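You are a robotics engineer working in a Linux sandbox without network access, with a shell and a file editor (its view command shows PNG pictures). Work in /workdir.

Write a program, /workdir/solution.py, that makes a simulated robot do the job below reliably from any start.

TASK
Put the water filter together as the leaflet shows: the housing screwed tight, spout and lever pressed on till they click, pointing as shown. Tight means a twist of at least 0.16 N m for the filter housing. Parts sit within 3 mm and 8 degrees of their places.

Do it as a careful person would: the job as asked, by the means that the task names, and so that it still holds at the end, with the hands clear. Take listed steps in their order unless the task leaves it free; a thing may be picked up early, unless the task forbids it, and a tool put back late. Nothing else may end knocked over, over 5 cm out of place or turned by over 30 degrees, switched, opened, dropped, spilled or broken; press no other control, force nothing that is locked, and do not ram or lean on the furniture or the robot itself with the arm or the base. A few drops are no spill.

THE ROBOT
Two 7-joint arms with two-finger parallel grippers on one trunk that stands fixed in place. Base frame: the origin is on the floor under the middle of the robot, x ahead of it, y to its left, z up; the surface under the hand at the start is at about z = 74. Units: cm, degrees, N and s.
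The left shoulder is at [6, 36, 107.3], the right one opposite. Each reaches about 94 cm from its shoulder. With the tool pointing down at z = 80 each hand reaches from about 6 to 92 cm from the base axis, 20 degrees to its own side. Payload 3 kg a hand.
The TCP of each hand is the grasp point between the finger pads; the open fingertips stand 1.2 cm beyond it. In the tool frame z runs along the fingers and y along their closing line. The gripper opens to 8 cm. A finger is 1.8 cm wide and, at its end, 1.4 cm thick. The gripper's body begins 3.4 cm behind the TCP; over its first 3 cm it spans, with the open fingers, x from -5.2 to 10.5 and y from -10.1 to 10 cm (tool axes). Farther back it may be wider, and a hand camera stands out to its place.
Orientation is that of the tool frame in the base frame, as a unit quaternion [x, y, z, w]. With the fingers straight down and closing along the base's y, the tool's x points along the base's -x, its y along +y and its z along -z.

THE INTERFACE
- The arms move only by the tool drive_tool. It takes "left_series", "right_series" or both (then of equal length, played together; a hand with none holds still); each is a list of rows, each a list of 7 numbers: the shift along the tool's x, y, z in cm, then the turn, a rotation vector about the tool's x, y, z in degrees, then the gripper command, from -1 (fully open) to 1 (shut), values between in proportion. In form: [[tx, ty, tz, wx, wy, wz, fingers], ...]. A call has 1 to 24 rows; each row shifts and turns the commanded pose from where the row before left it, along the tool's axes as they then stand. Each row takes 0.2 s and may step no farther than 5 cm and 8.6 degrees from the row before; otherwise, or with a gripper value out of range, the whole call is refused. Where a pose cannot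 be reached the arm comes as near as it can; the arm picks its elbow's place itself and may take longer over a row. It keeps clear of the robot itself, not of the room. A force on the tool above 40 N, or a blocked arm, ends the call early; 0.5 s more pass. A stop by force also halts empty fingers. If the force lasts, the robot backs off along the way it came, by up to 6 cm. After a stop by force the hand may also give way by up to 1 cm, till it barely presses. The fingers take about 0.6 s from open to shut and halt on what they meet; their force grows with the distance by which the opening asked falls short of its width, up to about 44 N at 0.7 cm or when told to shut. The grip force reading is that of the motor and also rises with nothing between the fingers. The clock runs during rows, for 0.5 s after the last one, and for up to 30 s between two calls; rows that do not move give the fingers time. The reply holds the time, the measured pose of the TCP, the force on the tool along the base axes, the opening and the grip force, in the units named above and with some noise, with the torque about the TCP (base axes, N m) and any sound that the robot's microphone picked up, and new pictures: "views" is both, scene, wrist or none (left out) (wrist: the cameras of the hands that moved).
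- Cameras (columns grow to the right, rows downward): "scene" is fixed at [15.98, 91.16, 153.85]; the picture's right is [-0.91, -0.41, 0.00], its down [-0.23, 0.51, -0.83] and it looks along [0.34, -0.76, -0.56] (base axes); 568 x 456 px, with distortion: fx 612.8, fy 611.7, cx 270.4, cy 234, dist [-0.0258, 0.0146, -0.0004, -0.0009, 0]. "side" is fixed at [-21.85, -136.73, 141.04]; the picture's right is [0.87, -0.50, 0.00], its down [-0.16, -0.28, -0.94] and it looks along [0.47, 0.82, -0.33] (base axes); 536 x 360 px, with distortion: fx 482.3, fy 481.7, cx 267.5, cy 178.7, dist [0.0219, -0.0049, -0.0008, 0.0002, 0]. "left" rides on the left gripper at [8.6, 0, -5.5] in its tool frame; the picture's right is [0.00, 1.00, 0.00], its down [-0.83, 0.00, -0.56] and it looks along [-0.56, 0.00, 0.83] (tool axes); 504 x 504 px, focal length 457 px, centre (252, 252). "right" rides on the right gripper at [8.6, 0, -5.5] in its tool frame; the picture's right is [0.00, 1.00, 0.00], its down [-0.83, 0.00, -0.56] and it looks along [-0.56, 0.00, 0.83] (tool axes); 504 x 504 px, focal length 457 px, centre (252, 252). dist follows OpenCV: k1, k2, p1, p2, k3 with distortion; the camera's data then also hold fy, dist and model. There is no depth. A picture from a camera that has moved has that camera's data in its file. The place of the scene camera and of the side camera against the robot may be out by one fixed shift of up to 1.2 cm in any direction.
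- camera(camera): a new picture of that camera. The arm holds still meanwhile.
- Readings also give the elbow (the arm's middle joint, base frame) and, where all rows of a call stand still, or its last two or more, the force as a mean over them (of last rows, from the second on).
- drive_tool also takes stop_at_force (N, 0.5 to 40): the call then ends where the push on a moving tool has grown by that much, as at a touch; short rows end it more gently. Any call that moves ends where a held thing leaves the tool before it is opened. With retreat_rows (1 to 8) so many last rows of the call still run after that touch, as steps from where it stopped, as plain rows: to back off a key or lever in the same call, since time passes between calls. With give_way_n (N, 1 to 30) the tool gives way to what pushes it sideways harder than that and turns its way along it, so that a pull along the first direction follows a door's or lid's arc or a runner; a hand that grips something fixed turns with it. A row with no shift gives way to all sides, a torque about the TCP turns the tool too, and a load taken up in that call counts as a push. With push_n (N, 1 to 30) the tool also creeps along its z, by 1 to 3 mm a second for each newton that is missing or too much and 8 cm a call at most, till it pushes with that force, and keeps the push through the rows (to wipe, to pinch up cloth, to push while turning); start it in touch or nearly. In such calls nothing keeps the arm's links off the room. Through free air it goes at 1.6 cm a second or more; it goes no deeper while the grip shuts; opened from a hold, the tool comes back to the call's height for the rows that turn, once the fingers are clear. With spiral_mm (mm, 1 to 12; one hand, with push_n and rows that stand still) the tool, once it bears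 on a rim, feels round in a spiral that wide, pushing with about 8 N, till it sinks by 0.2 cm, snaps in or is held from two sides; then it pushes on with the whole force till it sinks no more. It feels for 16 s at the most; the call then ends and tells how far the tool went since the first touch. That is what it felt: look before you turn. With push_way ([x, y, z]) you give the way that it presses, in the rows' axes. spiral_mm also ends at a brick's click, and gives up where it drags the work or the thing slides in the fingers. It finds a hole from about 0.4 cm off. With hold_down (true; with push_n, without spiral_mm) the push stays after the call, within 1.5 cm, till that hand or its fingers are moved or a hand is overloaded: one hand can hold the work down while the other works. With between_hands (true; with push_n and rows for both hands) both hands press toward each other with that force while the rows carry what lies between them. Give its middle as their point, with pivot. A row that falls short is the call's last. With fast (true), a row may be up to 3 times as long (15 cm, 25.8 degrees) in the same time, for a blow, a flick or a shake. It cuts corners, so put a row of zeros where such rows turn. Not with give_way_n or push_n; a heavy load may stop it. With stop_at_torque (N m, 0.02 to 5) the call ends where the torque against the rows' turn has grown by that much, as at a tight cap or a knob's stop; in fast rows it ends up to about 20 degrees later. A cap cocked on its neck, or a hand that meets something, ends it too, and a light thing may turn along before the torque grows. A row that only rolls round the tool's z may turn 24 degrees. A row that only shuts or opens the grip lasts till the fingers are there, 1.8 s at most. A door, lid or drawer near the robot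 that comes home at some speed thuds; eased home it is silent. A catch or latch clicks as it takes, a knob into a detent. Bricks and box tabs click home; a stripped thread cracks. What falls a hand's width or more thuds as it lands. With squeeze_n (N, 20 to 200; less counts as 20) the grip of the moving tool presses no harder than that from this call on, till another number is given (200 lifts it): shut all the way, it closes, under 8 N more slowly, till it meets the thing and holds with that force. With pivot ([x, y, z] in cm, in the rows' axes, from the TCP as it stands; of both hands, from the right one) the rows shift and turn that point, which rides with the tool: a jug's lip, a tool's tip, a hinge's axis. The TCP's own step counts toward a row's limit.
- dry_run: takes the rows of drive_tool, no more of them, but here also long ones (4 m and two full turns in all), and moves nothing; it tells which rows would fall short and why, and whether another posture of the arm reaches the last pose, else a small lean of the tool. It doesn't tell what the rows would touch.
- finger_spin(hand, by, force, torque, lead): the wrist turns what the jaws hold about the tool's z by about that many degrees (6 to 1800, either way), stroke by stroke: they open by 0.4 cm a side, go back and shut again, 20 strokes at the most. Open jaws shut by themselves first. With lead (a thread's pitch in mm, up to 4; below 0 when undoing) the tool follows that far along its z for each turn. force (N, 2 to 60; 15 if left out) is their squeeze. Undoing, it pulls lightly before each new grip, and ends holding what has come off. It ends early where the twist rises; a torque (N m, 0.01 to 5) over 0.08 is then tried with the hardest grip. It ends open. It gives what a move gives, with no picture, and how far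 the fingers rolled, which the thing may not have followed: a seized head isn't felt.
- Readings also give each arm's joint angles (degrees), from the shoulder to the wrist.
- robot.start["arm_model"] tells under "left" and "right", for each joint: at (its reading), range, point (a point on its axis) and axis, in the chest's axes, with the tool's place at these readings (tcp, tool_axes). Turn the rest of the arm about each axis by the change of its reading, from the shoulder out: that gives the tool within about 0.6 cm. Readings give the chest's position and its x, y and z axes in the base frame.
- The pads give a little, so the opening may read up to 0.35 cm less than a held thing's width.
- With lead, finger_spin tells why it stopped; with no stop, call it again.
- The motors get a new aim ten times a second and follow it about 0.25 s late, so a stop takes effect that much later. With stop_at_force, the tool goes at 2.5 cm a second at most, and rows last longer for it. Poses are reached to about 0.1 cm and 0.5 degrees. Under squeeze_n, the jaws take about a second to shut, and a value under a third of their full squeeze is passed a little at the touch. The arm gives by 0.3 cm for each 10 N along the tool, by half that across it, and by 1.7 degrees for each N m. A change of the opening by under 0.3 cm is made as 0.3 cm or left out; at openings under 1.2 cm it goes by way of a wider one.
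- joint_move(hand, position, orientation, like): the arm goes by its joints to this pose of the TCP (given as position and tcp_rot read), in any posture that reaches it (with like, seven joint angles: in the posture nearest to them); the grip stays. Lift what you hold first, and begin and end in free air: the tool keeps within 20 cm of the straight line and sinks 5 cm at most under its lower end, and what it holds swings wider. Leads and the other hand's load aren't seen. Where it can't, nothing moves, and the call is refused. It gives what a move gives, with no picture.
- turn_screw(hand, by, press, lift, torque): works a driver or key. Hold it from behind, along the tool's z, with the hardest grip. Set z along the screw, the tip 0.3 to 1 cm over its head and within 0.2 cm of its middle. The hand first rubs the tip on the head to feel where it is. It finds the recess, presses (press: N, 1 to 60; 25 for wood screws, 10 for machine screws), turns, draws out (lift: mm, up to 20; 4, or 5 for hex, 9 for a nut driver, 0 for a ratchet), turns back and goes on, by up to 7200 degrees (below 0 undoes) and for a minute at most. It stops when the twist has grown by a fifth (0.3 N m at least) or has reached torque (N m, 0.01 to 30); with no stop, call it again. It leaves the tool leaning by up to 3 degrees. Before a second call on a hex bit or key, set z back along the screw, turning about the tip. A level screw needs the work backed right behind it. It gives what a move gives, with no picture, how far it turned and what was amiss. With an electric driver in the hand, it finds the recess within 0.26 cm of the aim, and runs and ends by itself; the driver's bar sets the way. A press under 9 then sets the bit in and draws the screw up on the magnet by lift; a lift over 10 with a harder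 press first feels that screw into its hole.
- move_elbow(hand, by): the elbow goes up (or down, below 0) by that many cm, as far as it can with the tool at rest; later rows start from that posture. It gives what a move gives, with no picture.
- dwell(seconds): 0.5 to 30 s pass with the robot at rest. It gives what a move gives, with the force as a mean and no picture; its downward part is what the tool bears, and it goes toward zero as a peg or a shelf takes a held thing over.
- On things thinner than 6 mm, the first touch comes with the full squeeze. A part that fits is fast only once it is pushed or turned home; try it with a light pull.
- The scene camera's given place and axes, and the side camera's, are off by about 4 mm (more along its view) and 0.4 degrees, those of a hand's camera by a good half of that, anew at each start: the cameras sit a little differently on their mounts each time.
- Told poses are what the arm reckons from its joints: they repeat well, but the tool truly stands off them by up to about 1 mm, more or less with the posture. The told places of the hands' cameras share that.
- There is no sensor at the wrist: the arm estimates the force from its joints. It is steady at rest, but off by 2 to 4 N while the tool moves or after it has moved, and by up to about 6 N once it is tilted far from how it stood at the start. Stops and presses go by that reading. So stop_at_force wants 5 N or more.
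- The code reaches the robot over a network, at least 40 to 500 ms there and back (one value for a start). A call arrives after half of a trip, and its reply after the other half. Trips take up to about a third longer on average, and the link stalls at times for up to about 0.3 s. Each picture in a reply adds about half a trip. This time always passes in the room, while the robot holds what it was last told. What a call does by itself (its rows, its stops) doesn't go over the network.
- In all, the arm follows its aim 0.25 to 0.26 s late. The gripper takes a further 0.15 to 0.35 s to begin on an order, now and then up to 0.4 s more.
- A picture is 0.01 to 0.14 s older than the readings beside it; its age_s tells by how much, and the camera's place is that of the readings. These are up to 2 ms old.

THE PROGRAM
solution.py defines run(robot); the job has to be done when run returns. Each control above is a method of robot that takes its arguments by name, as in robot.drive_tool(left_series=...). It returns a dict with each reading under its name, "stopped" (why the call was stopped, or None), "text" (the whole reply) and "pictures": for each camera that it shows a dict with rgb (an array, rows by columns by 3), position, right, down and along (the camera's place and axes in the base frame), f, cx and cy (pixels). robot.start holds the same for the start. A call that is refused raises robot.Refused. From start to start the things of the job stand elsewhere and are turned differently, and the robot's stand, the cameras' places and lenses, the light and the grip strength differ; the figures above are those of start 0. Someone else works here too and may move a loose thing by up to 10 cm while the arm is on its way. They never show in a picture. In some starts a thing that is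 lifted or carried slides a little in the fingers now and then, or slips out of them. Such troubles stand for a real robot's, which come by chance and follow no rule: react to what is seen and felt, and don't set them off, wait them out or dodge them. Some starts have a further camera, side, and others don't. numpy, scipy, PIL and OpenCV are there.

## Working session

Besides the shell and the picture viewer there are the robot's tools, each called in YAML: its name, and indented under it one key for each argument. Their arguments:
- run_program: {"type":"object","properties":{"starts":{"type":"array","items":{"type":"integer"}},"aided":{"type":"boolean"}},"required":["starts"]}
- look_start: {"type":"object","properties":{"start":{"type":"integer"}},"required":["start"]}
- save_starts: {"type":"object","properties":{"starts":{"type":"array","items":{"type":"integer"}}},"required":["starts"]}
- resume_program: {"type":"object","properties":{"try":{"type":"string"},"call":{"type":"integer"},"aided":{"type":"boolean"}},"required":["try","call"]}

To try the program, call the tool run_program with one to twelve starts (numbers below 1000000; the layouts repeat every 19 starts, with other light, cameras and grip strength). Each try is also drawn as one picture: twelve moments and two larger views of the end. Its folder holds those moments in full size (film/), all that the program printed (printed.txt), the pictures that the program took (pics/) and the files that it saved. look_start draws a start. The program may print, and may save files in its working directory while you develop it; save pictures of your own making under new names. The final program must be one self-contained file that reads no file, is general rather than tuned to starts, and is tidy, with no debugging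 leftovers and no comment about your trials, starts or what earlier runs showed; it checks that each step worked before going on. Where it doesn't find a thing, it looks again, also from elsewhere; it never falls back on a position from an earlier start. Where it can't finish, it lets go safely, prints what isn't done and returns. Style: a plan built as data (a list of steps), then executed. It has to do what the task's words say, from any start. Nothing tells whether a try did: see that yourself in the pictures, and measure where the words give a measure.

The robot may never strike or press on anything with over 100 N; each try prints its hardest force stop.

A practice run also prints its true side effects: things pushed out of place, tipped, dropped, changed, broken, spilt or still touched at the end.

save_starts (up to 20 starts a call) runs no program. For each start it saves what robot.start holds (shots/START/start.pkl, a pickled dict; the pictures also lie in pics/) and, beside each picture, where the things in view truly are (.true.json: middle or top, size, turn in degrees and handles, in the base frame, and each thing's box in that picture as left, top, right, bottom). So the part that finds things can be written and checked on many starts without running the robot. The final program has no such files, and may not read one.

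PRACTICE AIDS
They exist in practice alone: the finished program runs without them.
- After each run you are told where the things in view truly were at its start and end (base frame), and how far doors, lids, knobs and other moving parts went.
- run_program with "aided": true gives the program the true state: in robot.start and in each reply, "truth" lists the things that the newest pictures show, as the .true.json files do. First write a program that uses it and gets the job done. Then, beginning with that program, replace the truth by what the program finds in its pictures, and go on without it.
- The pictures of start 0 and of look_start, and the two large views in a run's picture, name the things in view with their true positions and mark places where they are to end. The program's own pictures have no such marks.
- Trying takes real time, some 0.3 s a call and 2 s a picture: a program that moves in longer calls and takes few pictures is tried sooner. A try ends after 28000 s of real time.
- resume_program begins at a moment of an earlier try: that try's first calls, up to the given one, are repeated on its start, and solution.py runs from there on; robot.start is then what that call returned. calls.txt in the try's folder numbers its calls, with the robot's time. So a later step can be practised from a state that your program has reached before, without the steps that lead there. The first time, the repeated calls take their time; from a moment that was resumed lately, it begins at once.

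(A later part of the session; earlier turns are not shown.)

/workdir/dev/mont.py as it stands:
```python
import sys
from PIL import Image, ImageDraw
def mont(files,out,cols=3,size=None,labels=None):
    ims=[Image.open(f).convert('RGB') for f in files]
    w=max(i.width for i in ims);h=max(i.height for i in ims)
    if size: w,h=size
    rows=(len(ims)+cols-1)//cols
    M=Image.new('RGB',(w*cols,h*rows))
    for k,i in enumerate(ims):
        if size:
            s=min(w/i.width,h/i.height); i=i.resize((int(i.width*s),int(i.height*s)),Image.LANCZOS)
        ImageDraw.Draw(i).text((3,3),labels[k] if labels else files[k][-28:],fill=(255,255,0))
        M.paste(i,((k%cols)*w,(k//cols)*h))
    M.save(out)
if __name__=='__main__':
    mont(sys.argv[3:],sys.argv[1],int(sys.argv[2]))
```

View /workdir/dev/m1.png

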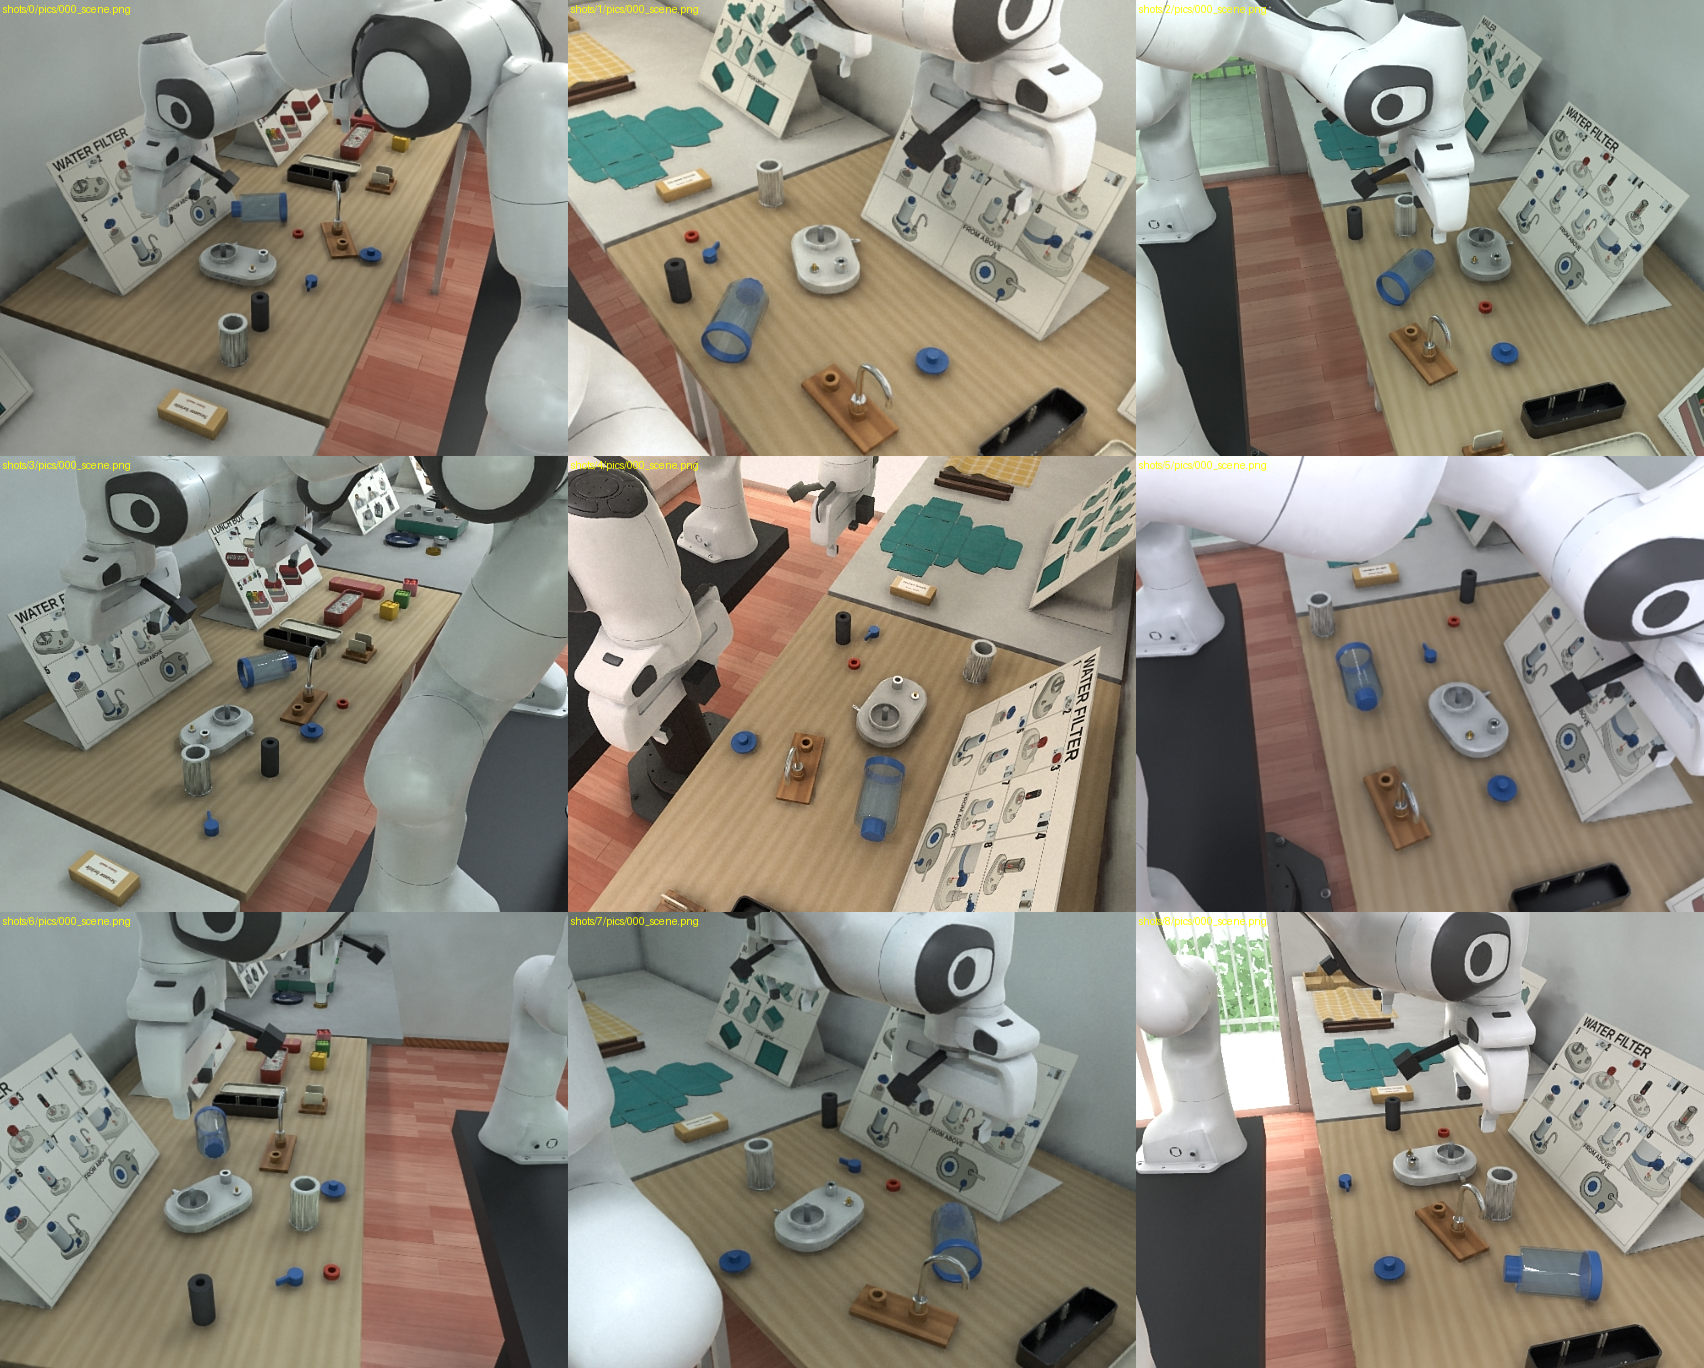

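```bash
cd /workdir; cat > solution.py <<'E'
import numpy as np, json, pickle
from scipy.spatial.transform import Rotation as Rot
from PIL import Image
CAM_P=np.array([8.6,0,-5.5])
a=np.radians(34.2)
CAM_R=np.array([[0,1,0],[-np.cos(a),0,-np.sin(a)],[-np.sin(a),0,np.cos(a)]]).T
class Bot:
    def __init__(s,robot):
        s.r=robot; s.last=dict(robot.start); s.grip={'left':-1,'right':-1}
    def pose(s,h): return np.array(s.last[h+'_position'],float),Rot.from_quat(s.last[h+'_tcp_rot']).as_matrix()
    def move(s,h,p,R,step=4.5,turn=8,**kw):
        p0,R0=s.pose(h)
        rv=Rot.from_matrix(R0.T@R).as_rotvec()
        n=int(max(1,np.ceil(np.linalg.norm(p-p0)/step),np.ceil(np.degrees(np.linalg.norm(rv))/turn)))
        rows=[]
        for i in range(n):
            Ri=R0@Rot.from_rotvec(rv*i/n).as_matrix()
            rows.append([*(Ri.T@(p-p0)/n),*np.degrees(rv/n),s.grip[h]])
        for i in range(0,n,24):
            o=s.r.drive_tool(**{h+'_series':[[float(v) for v in r] for r in rows[i:i+24]]},**kw); s.last.update(o)
        q,Q=s.pose(h)
        print(h,'->',p.round(2),'err',(q-p).round(2),np.degrees(Rot.from_matrix(Q.T@R).magnitude()).round(2),o['stopped'],o['time_s'],o[h+'_joint angles'])
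        return o
    def look(s,h,target,dist,along,name):
        along=np.array(along,float); along/=np.linalg.norm(along)
        right=np.cross([0,0,1.],along); right/=np.linalg.norm(right)
        C=np.array([right,np.cross(along,right),along]).T
        R=C@CAM_R.T
        p=np.array(target)-dist*along-R@CAM_P
        s.move(h,p,R)
        o=s.r.camera(camera=h)
        Image.fromarray(o['pictures'][h]['rgb'][::-1,::-1]).save(name+'.png')
        return o
def run(robot):
    b=Bot(robot)
    print(dir(robot))
    p,R=b.pose('right'); b.move('right',p+[0,-10,10],R)
    p,R=b.pose('left'); b.move('left',p+[-15,0,5],R)
    c=np.array([87,-6,87.]); u=np.array([np.sin(np.radians(7)),np.cos(np.radians(7)),0]); n=np.array([u[1],-u[0],0])
    al=n*0.85+[0,0,-0.52]; up=n*0.52+[0,0,.85]
    o=b.look('left',c,44,al,'leaf_all'); print(o['text'])
    for j,v in enumerate((8,-1,-9)):
        for i,w in enumerate((13,0,-13)):
            b.look('left',c+u*w+up*v,21,al,f'leaf_{j}{i}')
E
```

```text
(no output)
```

run_program:
  starts: [0]
  aided: true

```text
start 0: the program ran to its end; ended at 23 s after 22 calls; force stops 0; side effects: none; picture: runs/002_start0/film.png
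truly, at the start (base frame, cm): water filter base middle [65.0, -3.1, 76.9], turned -177.0 degrees; rubber seal middle [57.9, -19.3, 74.6], turned 9.0 degrees; carbon cartridge middle [52.9, 12.5, 77.6], turned 59.0 degrees; pleated sleeve middle [53.6, 21.9, 78.2], turned 71.0 degrees; cartridge stopper middle [40.0, -17.3, 75.3], turned -10.0 degrees; filter housing middle [69.0, -21.6, 77.6], turned 28.0 degrees; filter spout middle [50.9, -25.1, 81.1], turned -60.0 degrees; filter lever middle [48.4, -2.5, 74.9], turned -171.0 degrees; divider middle [46.5, -47.9, 77.0], turned -180.0 degrees; spout stand middle [48.6, -21.0, 75.3], turned -60.0 degrees; upper tier middle [62.5, -45.0, 75.6], turned -180.0 degrees; divider middle [46.5, -52.1, 77.0], turned -180.0 degrees; divider rack middle [46.5, -50.0, 75.1], turned -90.0 degrees; sesame brittle packet middle [53.5, 36.8, 75.3], turned -2.0 degrees; inner lid middle [62.5, -54.5, 74.9], turned -180.0 degrees; leaflet middle [88.7, -6.1, 87.3], turned -97.0 degrees
truly, at the end (base frame, cm): water filter base middle [65.0, -3.1, 76.9], turned -177.0 degrees; rubber seal middle [57.9, -19.3, 74.6], turned 9.0 degrees; carbon cartridge middle [52.9, 12.5, 77.6], turned 59.0 degrees; pleated sleeve middle [53.6, 21.9, 78.2], turned 71.0 degrees; cartridge stopper middle [40.0, -17.3, 75.3], turned -10.0 degrees; filter housing middle [69.0, -21.6, 77.6], turned 28.0 degrees; filter spout middle [50.9, -25.1, 81.1], turned -60.0 degrees; filter lever middle [48.4, -2.5, 74.9], turned -171.0 degrees; leaflet middle [88.7, -6.1, 87.3], turned -97.0 degrees; spout stand middle [48.6, -21.0, 75.3], turned -60.0 degrees; upper tier middle [62.5, -45.0, 75.6], turned -180.0 degrees; divider middle [46.5, -47.9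, 77.0], turned -180.0 degrees; divider middle [46.5, -52.1, 77.0], turned -180.0 degrees; divider rack middle [46.5, -50.0, 75.1], turned -90.0 degrees; inner lid middle [62.5, -54.5, 74.9], turned -180.0 degrees; rice tier middle [59.5, -70.0, 76.1], turned -90.0 degrees
truly, parts that move: teal mailer right inner wall turns from 90 (shut) to 0 (open) degrees: 0 at the start, 0 to 0 on the way, 0 at the end
['Refused', '__class__', '__delattr__', '__dict__', '__dir__', '__doc__', '__eq__', '__firstlineno__', '__format__', '__ge__', '__getattr__', '__getattribute__', '__getstate__', '__gt__', '__hash__', '__init__', '__init_subclass__', '__le__', '__lt__', '__module__', '__ne__', '__new__', '__reduce__', '__reduce_ex__', '__repr__', '__setattr__', '__sizeof__', '__static_attributes__', '__str__', '__subclasshook__', '__weakref__', '_answer', '_n', 'start']
right -> [ 50.8  -43.09 109.15] err [-0.01 -0.03  0.05] 0.11 None 1.4 [-6.1, -17.2, -2.7, 134.1, -0.8, 63.0, -8.4]
left -> [ 50.72  16.06 104.86] err [ 0.04  0.   -0.05] 0.23 None 2.8 [14.4, -8.6, 9.4, 131.9, 1.6, 56.4, 22.9]
left -> [ 59.77  -2.66 108.5 ] err [-0.    0.13  0.04] 0.28 None 5.1 [21.9, 10.1, 16.4, 110.4, -22.9, 41.1, 45.4]
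taken
left -> [ 84.96   7.35 103.29] err [-0.05 -0.26  0.12] 0.07 None 8.1 [13.9, 47.3, 11.7, 61.1, -18.5, 49.5, 22.3]
left -> [ 83.38  -5.56 103.29] err [ 0.24  2.03 -0.06] 0.14 None 10.5 [27.6, 64.7, 3.4, 29.4, -13.1, 63.5, 24.9]
left -> [ 81.79 -18.46 103.29] err [ 1.41 14.12 -0.18] 0.16 None 11.7 [28.9, 66.1, 1.4, 27.0, -11.3, 64.5, 25.0]
left -> [80.32  7.92 95.64] err [-0.02 -0.04  0.05] 0.07 None 13.8 [20.2, 40.5, 1.3, 83.8, -12.2, 32.6, 22.9]
left -> [78.73 -4.98 95.64] err [ 0.06  0.07 -0.03] 0.58 None 15.2 [31.0, 50.3, -0.5, 66.3, -14.2, 41.9, 33.0]
left -> [ 77.15 -17.89  95.64] err [0.18 3.34 0.03] 0.16 None 16.9 [37.6, 70.6, -0.7, 29.4, -13.0, 59.5, 35.2]
left -> [76.19  8.43 88.84] err [ 0.07 -0.03  0.04] 0.25 None 19.4 [20.2, 39.9, 1.2, 95.8, -17.8, 21.4, 29.1]
left -> [74.6  -4.48 88.84] err [ 0.1   0.08 -0.03] 0.2 None 21.0 [31.9, 47.6, -0.9, 81.2, -18.5, 30.3, 38.7]
left -> [ 73.02 -17.38  88.84] err [-0.04 -0.06 -0.  ] 0.21 None 23.2 [40.9, 64.0, -0.9, 50.9, -17.2, 45.8, 43.5]
```

```bash
cd /workdir; ls runs/002_start0 runs/002_start0/*/ | head -70; cat runs/002_start0/calls.txt | head; python3 dev/mont.py dev/m1.png 3 $(find runs/002_start0 -name 'leaf_[012]*.png' | sort); cp $(find runs/002_start0 -name leaf_all.png) dev/leaf_all.png; python3 -c "
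from PIL import Image
i=Image.open('dev/leaf_all.png'); i.resize((1260,1260),Image.LANCZOS).save('dev/leaf_all.png')"
```

```text
runs/002_start0:
calls.txt
film
film.png
leaf_00.png
leaf_01.png
leaf_02.png
leaf_10.png
leaf_11.png
leaf_12.png
leaf_20.png
leaf_21.png
leaf_22.png
leaf_all.png
pics
printed.txt
solution.py

runs/002_start0/film/:
00_0s.png
01_0s.png
02_5s.png
03_5s.png
04_10s.png
05_10s.png
06_17s.png
07_17s.png
08_23s.png
09_23s.png
10_23s.png
11_23s.png

runs/002_start0/pics/:
000_left.json
000_left.png
000_right.json
000_right.png
000_scene.json
000_scene.png
000_side.json
000_side.png
005_left.json
005_left.png
007_left.json
007_left.png
010_left.json
010_left.png
012_left.json
012_left.png
014_left.json
014_left.png
016_left.json
016_left.png
019_left.json
019_left.png
021_left.json
021_left.png
023_left.json
023_left.png
026_left.json
026_left.png
1 1.4 s drive_tool
2 2.8 s drive_tool
3 5.1 s drive_tool
4 5.2 s camera
5 8.1 s drive_tool
6 8.2 s camera
7 10.5 s drive_tool
8 10.5 s camera
9 11.7 s drive_tool
10 11.8 s camera
```

View /workdir/dev/leaf_all.png

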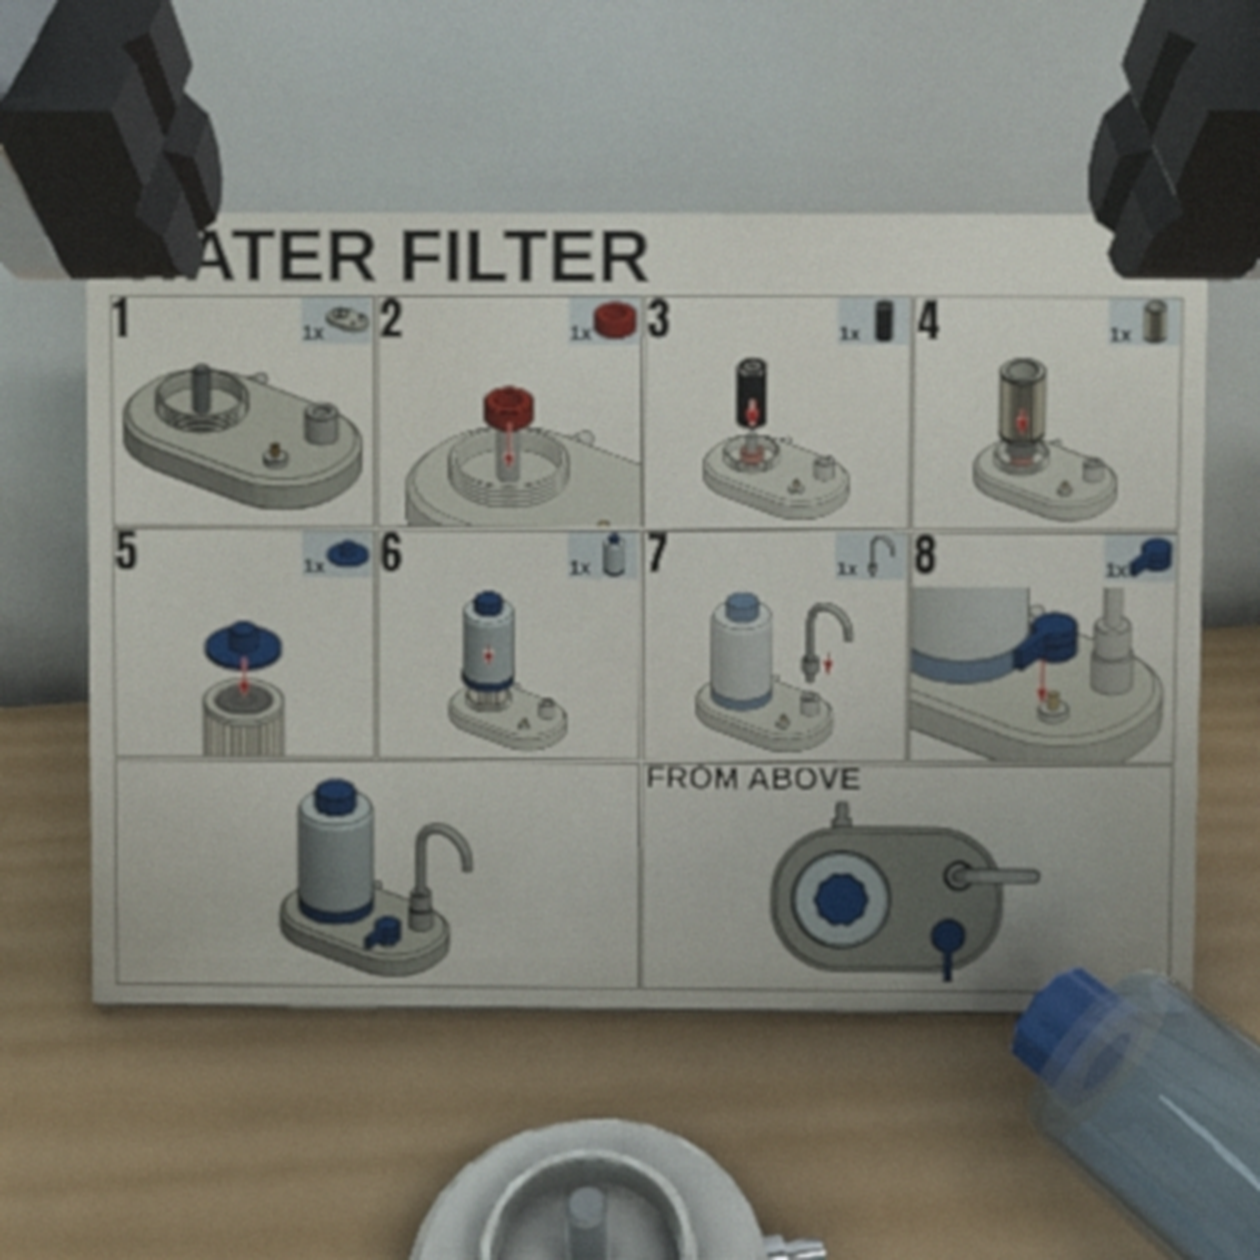

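View /workdir/dev/m1.png

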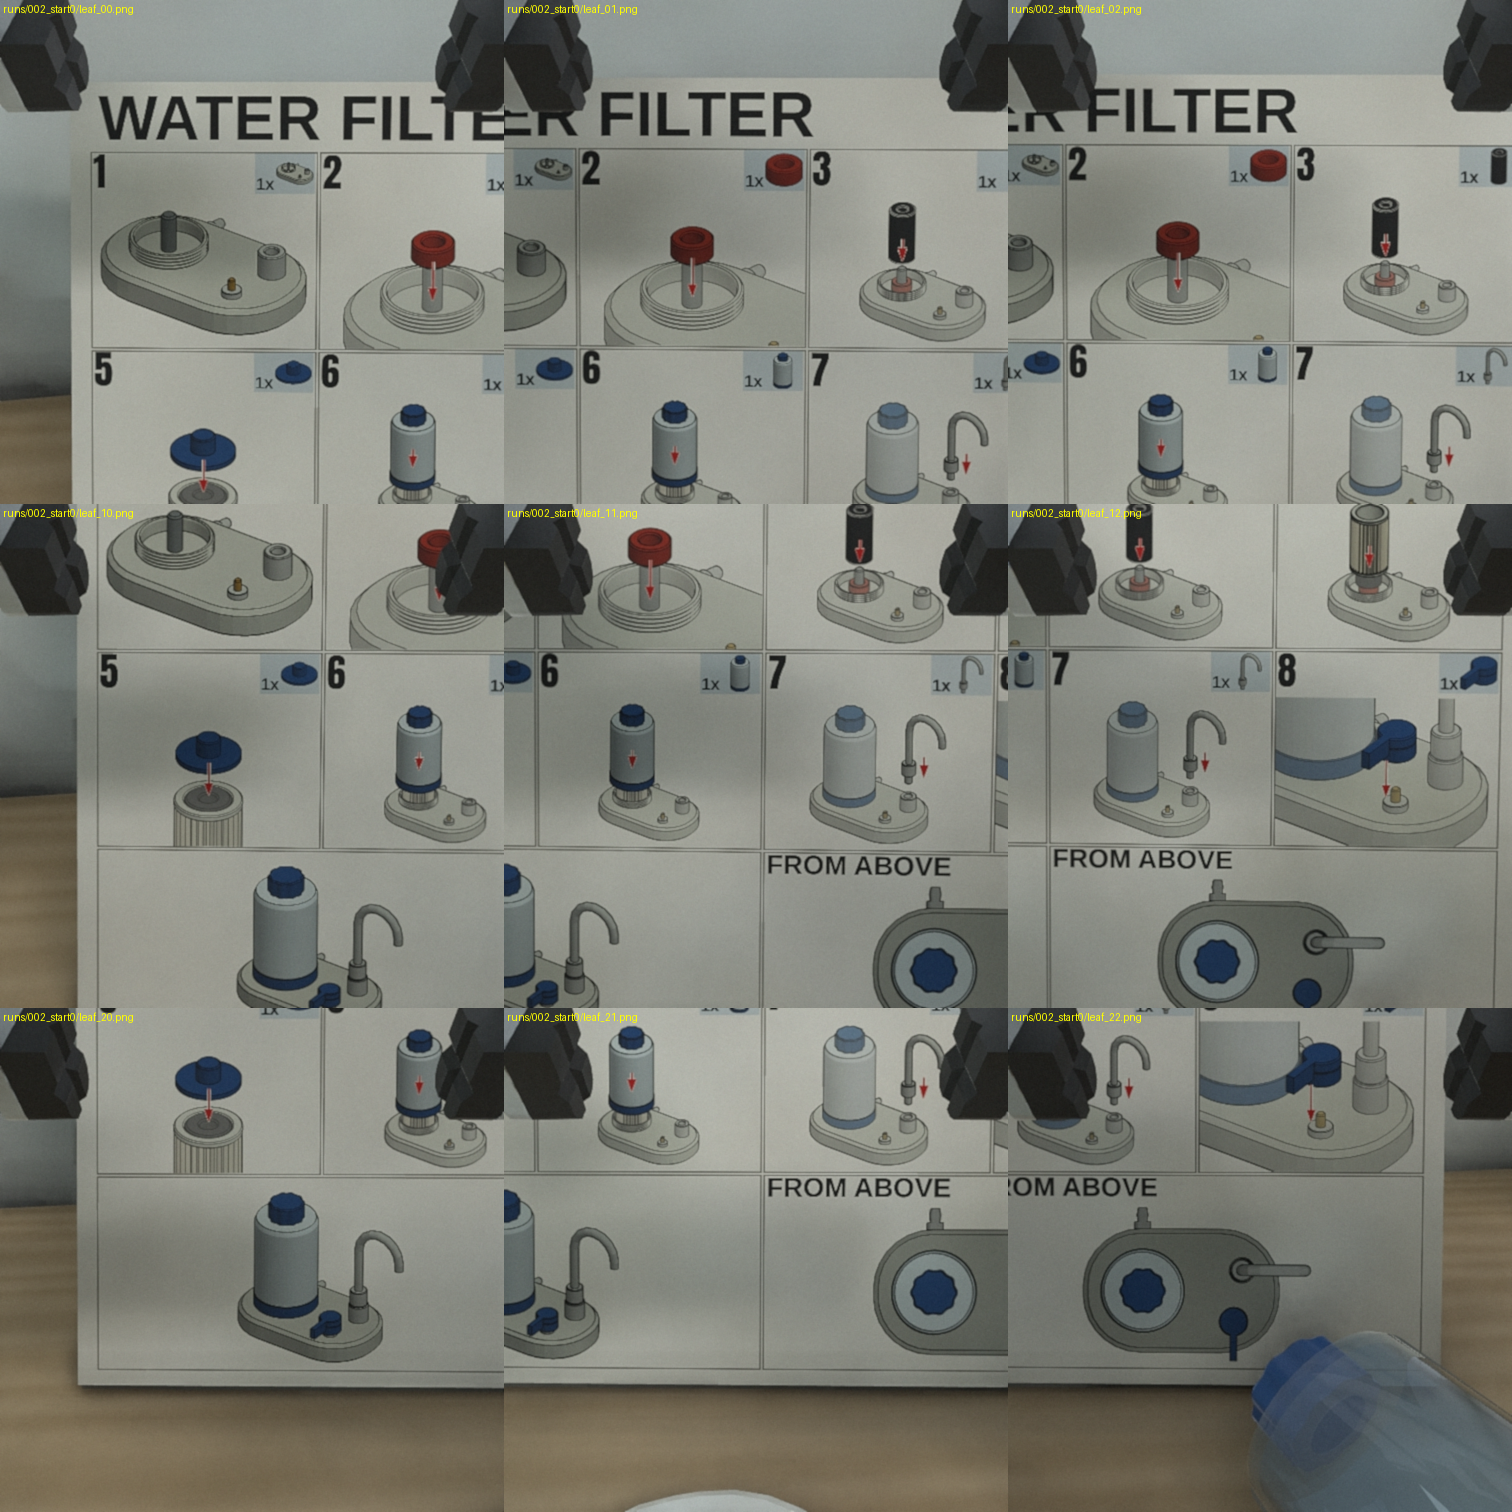

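```bash
cd /workdir; python3 - <<'E'
s=open('solution.py').read()
s=s[:s.index('def run(robot)')]
open('dev/head0.py','w').write(s)
s+='''
def run(robot):
    b=Bot(robot)
    print(json.dumps(robot.start['truth'])[:1500])
    p,R=b.pose('right'); b.move('right',p+[-5,-15,10],R)
    def al(az,el): 
        az,el=np.radians([az,el]); return [np.cos(az)*np.cos(el),np.sin(az)*np.cos(el),-np.sin(el)]
    c=[65,-3.1,77]
    b.look('left',c,24,al(0,89),'base_top')
    b.look('left',[68,-2,77],17,al(0,89),'base_top1')
    b.look('left',[60,-2,77],17,al(0,89),'base_top2')
    b.look('left',c,22,al(0,50),'base_a')
    b.look('left',c,22,al(-60,50),'base_b')
    b.look('left',c,24,al(-90,35),'base_c')
    b.look('left',c,30,al(-30,60),'x')
    b.look('left',[48.4,-2.5,75],15,al(-30,89),'lever_top')
    b.look('left',[48.4,-2.5,75],16,al(0,45),'lever_a')
    b.look('left',[48.4,-2.5,75],30,al(0,65),'x')
    b.look('left',[52.9,12.5,81],17,al(0,89),'cart_top')
    b.look('left',[53.6,21.9,82],17,al(0,89),'sleeve_top')
    b.look('left',[53,17,79],22,al(0,40),'cart_a')
    b.move('left',np.array([50,35,105.]),R)
    b.look('right',[57.9,-19.3,75],35,al(0,70),'x')
    b.look('right',[50,-23,82],26,al(30,45),'spout_a')
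    b.look('right',[50,-23,82],26,al(30,20),'spout_b')
    b.look('right',[50,-23,82],26,al(0,70),'x')
    b.look('right',[50,-23,82],22,al(0,89),'spout_top')
    b.look('right',[69,-21.6,77.6],22,al(0,89),'hous_top')
    b.look('right',[69,-21.6,77.6],26,al(28,45),'hous_a')
    b.look('right',[57.9,-19.3,75],22,al(0,89),'seal_top')
    b.look('right',[40,-17.3,75],22,al(0,89),'stop_top')
    b.look('right',[40,-17.3,75],22,al(60,40),'stop_a')
'''
open('solution.py','w').write(s)
E
```

```text
(no output)
```

run_program:
  starts: [0]
  aided: true

```text
start 0: the program ran to its end; ended at 54 s after 48 calls; force stops 0; side effects: none; picture: runs/003_start0/film.png
truly, at the start (base frame, cm): water filter base middle [65.0, -3.1, 76.9], turned -177.0 degrees; rubber seal middle [57.9, -19.3, 74.6], turned 9.0 degrees; carbon cartridge middle [52.9, 12.5, 77.6], turned 59.0 degrees; pleated sleeve middle [53.6, 21.9, 78.2], turned 71.0 degrees; cartridge stopper middle [40.0, -17.3, 75.3], turned -10.0 degrees; filter housing middle [69.0, -21.6, 77.6], turned 28.0 degrees; filter spout middle [50.9, -25.1, 81.1], turned -60.0 degrees; filter lever middle [48.4, -2.5, 74.9], turned -171.0 degrees; divider middle [46.5, -47.9, 77.0], turned -180.0 degrees; spout stand middle [48.6, -21.0, 75.3], turned -60.0 degrees; upper tier middle [62.5, -45.0, 75.6], turned -180.0 degrees; divider middle [46.5, -52.1, 77.0], turned -180.0 degrees; divider rack middle [46.5, -50.0, 75.1], turned -90.0 degrees; sesame brittle packet middle [53.5, 36.8, 75.3], turned -2.0 degrees; inner lid middle [62.5, -54.5, 74.9], turned -180.0 degrees; leaflet middle [88.7, -6.1, 87.3], turned -97.0 degrees
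truly, at the end (base frame, cm): water filter base middle [65.0, -3.1, 76.9], turned -177.0 degrees; rubber seal middle [57.9, -19.3, 74.6], turned 9.0 degrees; carbon cartridge middle [52.9, 12.5, 77.6], turned 59.0 degrees; pleated sleeve middle [53.6, 21.9, 78.2], turned 71.0 degrees; cartridge stopper middle [40.0, -17.3, 75.3], turned -10.0 degrees; filter housing middle [69.0, -21.6, 77.6], turned 28.0 degrees; filter spout middle [50.9, -25.1, 81.1], turned -60.0 degrees; filter lever middle [48.4, -2.5, 74.9], turned -171.0 degrees; spout stand middle [48.6, -21.0, 75.3], turned -60.0 degrees; divider middle [46.5, -47.9, 77.0], turned -180.0 degrees; sesame brittle packet middle [53.5, 36.8, 75.3], turned -2.0 degrees; divider rack middle [46.5, -50.0, 75.1], turned -90.0 degrees; divider middle [46.5, -52.1, 77.0], turned -180.0 degrees; teal mailer right inner wall middle [48.5, 46.9, 74.1], turned to 0.0 degrees (shut 90.0, open 0.0); upper tier middle [62.5, -45.0, 75.6], turned -180.0 degrees; teal mailer right outer wall middle [48.5, 52.8, 74.1], turned to -0.0 degrees (shut 90.0, open 0.0)
truly, parts that move: teal mailer right inner wall turns from 90 (shut) to 0 (open) degrees: 0 at the start, 0 to 0 on the way, 0 at the end; teal mailer right back ear turns from 90 (shut) to 0 (open) degrees: 0 at the start, 0 to 0 on the way, 0 at the end; teal mailer right outer wall turns from 90 (shut) to 0 (open) degrees: -0 at the start, -0 to -0 on the way, -0 at the end; teal mailer right lid wing turns from 90 (shut) to 0 (open) degrees: 0 at the start, 0 to 0 on the way, 0 at the end
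9, 68.8, 10.8, 27.7, 2.5, 107.4, 29.4]
left -> [63.89 -2.   84.69] err [-0.1   0.03 -0.03] 0.3 None 6.5 [23.2, 68.2, 12.6, 42.6, 4.7, 98.9, 30.3]
left -> [59.97 -3.1  89.25] err [ 0.08  0.02 -0.1 ] 0.42 None 8.4 [31.5, 30.7, 5.3, 104.2, -9.9, 40.8, 43.5]
left -> [62.49  1.26 89.25] err [-0.03 -0.05  0.01] 0.49 None 10.8 [12.8, 31.5, 19.9, 105.3, -11.2, 40.2, -22.7]
left -> [65.    6.57 88.68] err [-0.01  0.06  0.04] 0.34 None 12.8 [-12.1, 36.2, 38.2, 109.4, -3.4, 33.4, -68.1]
left -> [59.09  0.31 96.87] err [-0.03  0.01  0.04] 0.1 None 15.6 [16.3, 25.1, 20.0, 100.2, -9.1, 60.6, 9.6]
left -> [51.8  -4.46 80.69] err [ 0.   -0.06  0.03] 0.4 None 17.4 [26.2, 53.4, 18.7, 77.2, -8.0, 84.3, 15.3]
left -> [46.56 -2.5  82.52] err [0.02 0.01 0.01] 0.53 None 19.6 [40.2, 24.0, 2.5, 129.6, -24.8, 19.7, 65.0]
left -> [43.33 -2.5  95.39] err [ 0.02 -0.05 -0.03] 0.15 None 21.1 [27.5, 10.5, 17.1, 122.9, 4.2, 53.9, 41.8]
left -> [56.79 12.5  88.69] err [ 0.02  0.11 -0.06] 0.19 None 23.1 [13.0, 33.8, 9.2, 97.0, 7.0, 80.8, 19.1]
left -> [57.49 21.9  89.69] err [-0.04 -0.1   0.  ] 0.26 None 24.6 [7.5, 29.3, 6.0, 102.1, 4.7, 81.1, 11.7]
left -> [45.92 17.   90.19] err [-0.03  0.11  0.02] 0.48 None 26.9 [13.6, -2.8, 9.6, 156.4, -27.9, 13.0, 49.7]
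left -> [ 50.  35. 105.] err [ 0.02 -0.07 -0.03] 0.41 None 29.1 [10.9, -17.2, -9.2, 140.4, -3.0, 56.7, 3.3]
right -> [ 52.92 -19.3  100.45] err [-0.03 -0.14  0.03] 0.4 None 31.9 [5.6, 3.1, 12.5, 122.8, 4.0, 67.4, 16.0]
right -> [ 42.29 -27.45  96.59] err [0.06 0.25 0.02] 0.58 None 34.5 [8.9, -25.2, 5.0, 164.6, 9.6, 30.9, -23.9]
right -> [ 37.67 -30.12  91.46] err [-0.09 -0.07  0.04] 0.16 None 37.3 [-1.9, -25.7, 25.0, 173.3, 114.1, 15.2, -116.0]
right -> [ 48.1  -23.    98.99] err [ 0.03 -0.01 -0.04] 0.13 None 40.0 [-38.6, -7.8, 53.5, 134.4, 10.7, 64.5, 8.1]
right -> [ 53.8  -23.    94.69] err [-0.02  0.05  0.  ] 0.22 None 41.4 [-31.6, 27.6, 49.0, 109.6, -9.7, 84.4, 23.6]
right -> [ 72.8  -21.6   90.29] err [-0.12 -0.05  0.06] 0.58 None 44.1 [3.1, 73.6, 27.6, 25.4, -17.9, 115.3, 16.3]
right -> [ 61.14 -25.78  92.19] err [ 0.14 -0.11  0.07] 0.46 None 46.7 [-34.5, 15.5, 43.5, 131.4, -14.0, 28.1, -9.1]
right -> [ 61.7  -19.3   87.69] err [-0.04  0.14  0.  ] 0.5 None 49.0 [-11.1, 43.6, 32.1, 89.0, -11.4, 84.9, 24.0]
right -> [ 43.8  -17.3   87.69] err [-0.02 -0.08  0.01] 0.27 None 50.7 [-19.9, 18.9, 41.6, 130.0, 0.5, 66.4, 23.5]
right -> [ 36.46 -23.43  86.19] err [0.1  0.04 0.1 ] 0.36 None 53.6 [-0.7, -10.4, 32.6, 169.2, 67.7, 14.3, -93.3]
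```

```bash
cd /workdir; R=runs/003_start0; python3 dev/mont.py dev/m1.png 3 $R/base_{top,top1,top2,a,b,c}.png $R/lever_{top,a}.png $R/cart_a.png;  python3 dev/mont.py dev/m2.png 3 $R/{cart_top,sleeve_top,spout_a,spout_b,spout_top,hous_top,hous_a,seal_top,stop_a}.png; head -c 700 $R/printed.txt
```

```text
[{"name": "water filter base", "centre": [65.0, -3.1, 76.9], "size": [16.8, 12.4, 5.8], "yaw": -177.0, "tilt": 0, "foot_top_z": [74.0, 79.8]}, {"name": "rubber seal", "centre": [57.9, -19.3, 74.6], "size": [2.6, 2.6, 1.2], "yaw": 9.0, "tilt": 0, "foot_top_z": [74.0, 75.2]}, {"name": "carbon cartridge", "centre": [52.9, 12.5, 77.6], "size": [3.4, 3.4, 7.3], "yaw": 59.0, "tilt": 0, "foot_top_z": [74.0, 81.3]}, {"name": "pleated sleeve", "centre": [53.6, 21.9, 78.2], "size": [5.0, 5.0, 8.4], "yaw": 71.0, "tilt": 0, "foot_top_z": [74.0, 82.4]}, {"name": "cartridge stopper", "centre": [40.0, -17.3, 75.3], "size": [4.8, 4.8, 2.6], "yaw": -10.0, "tilt": 0, "foot_top_z": [74.0, 76.6]}, {"name": "fil
```

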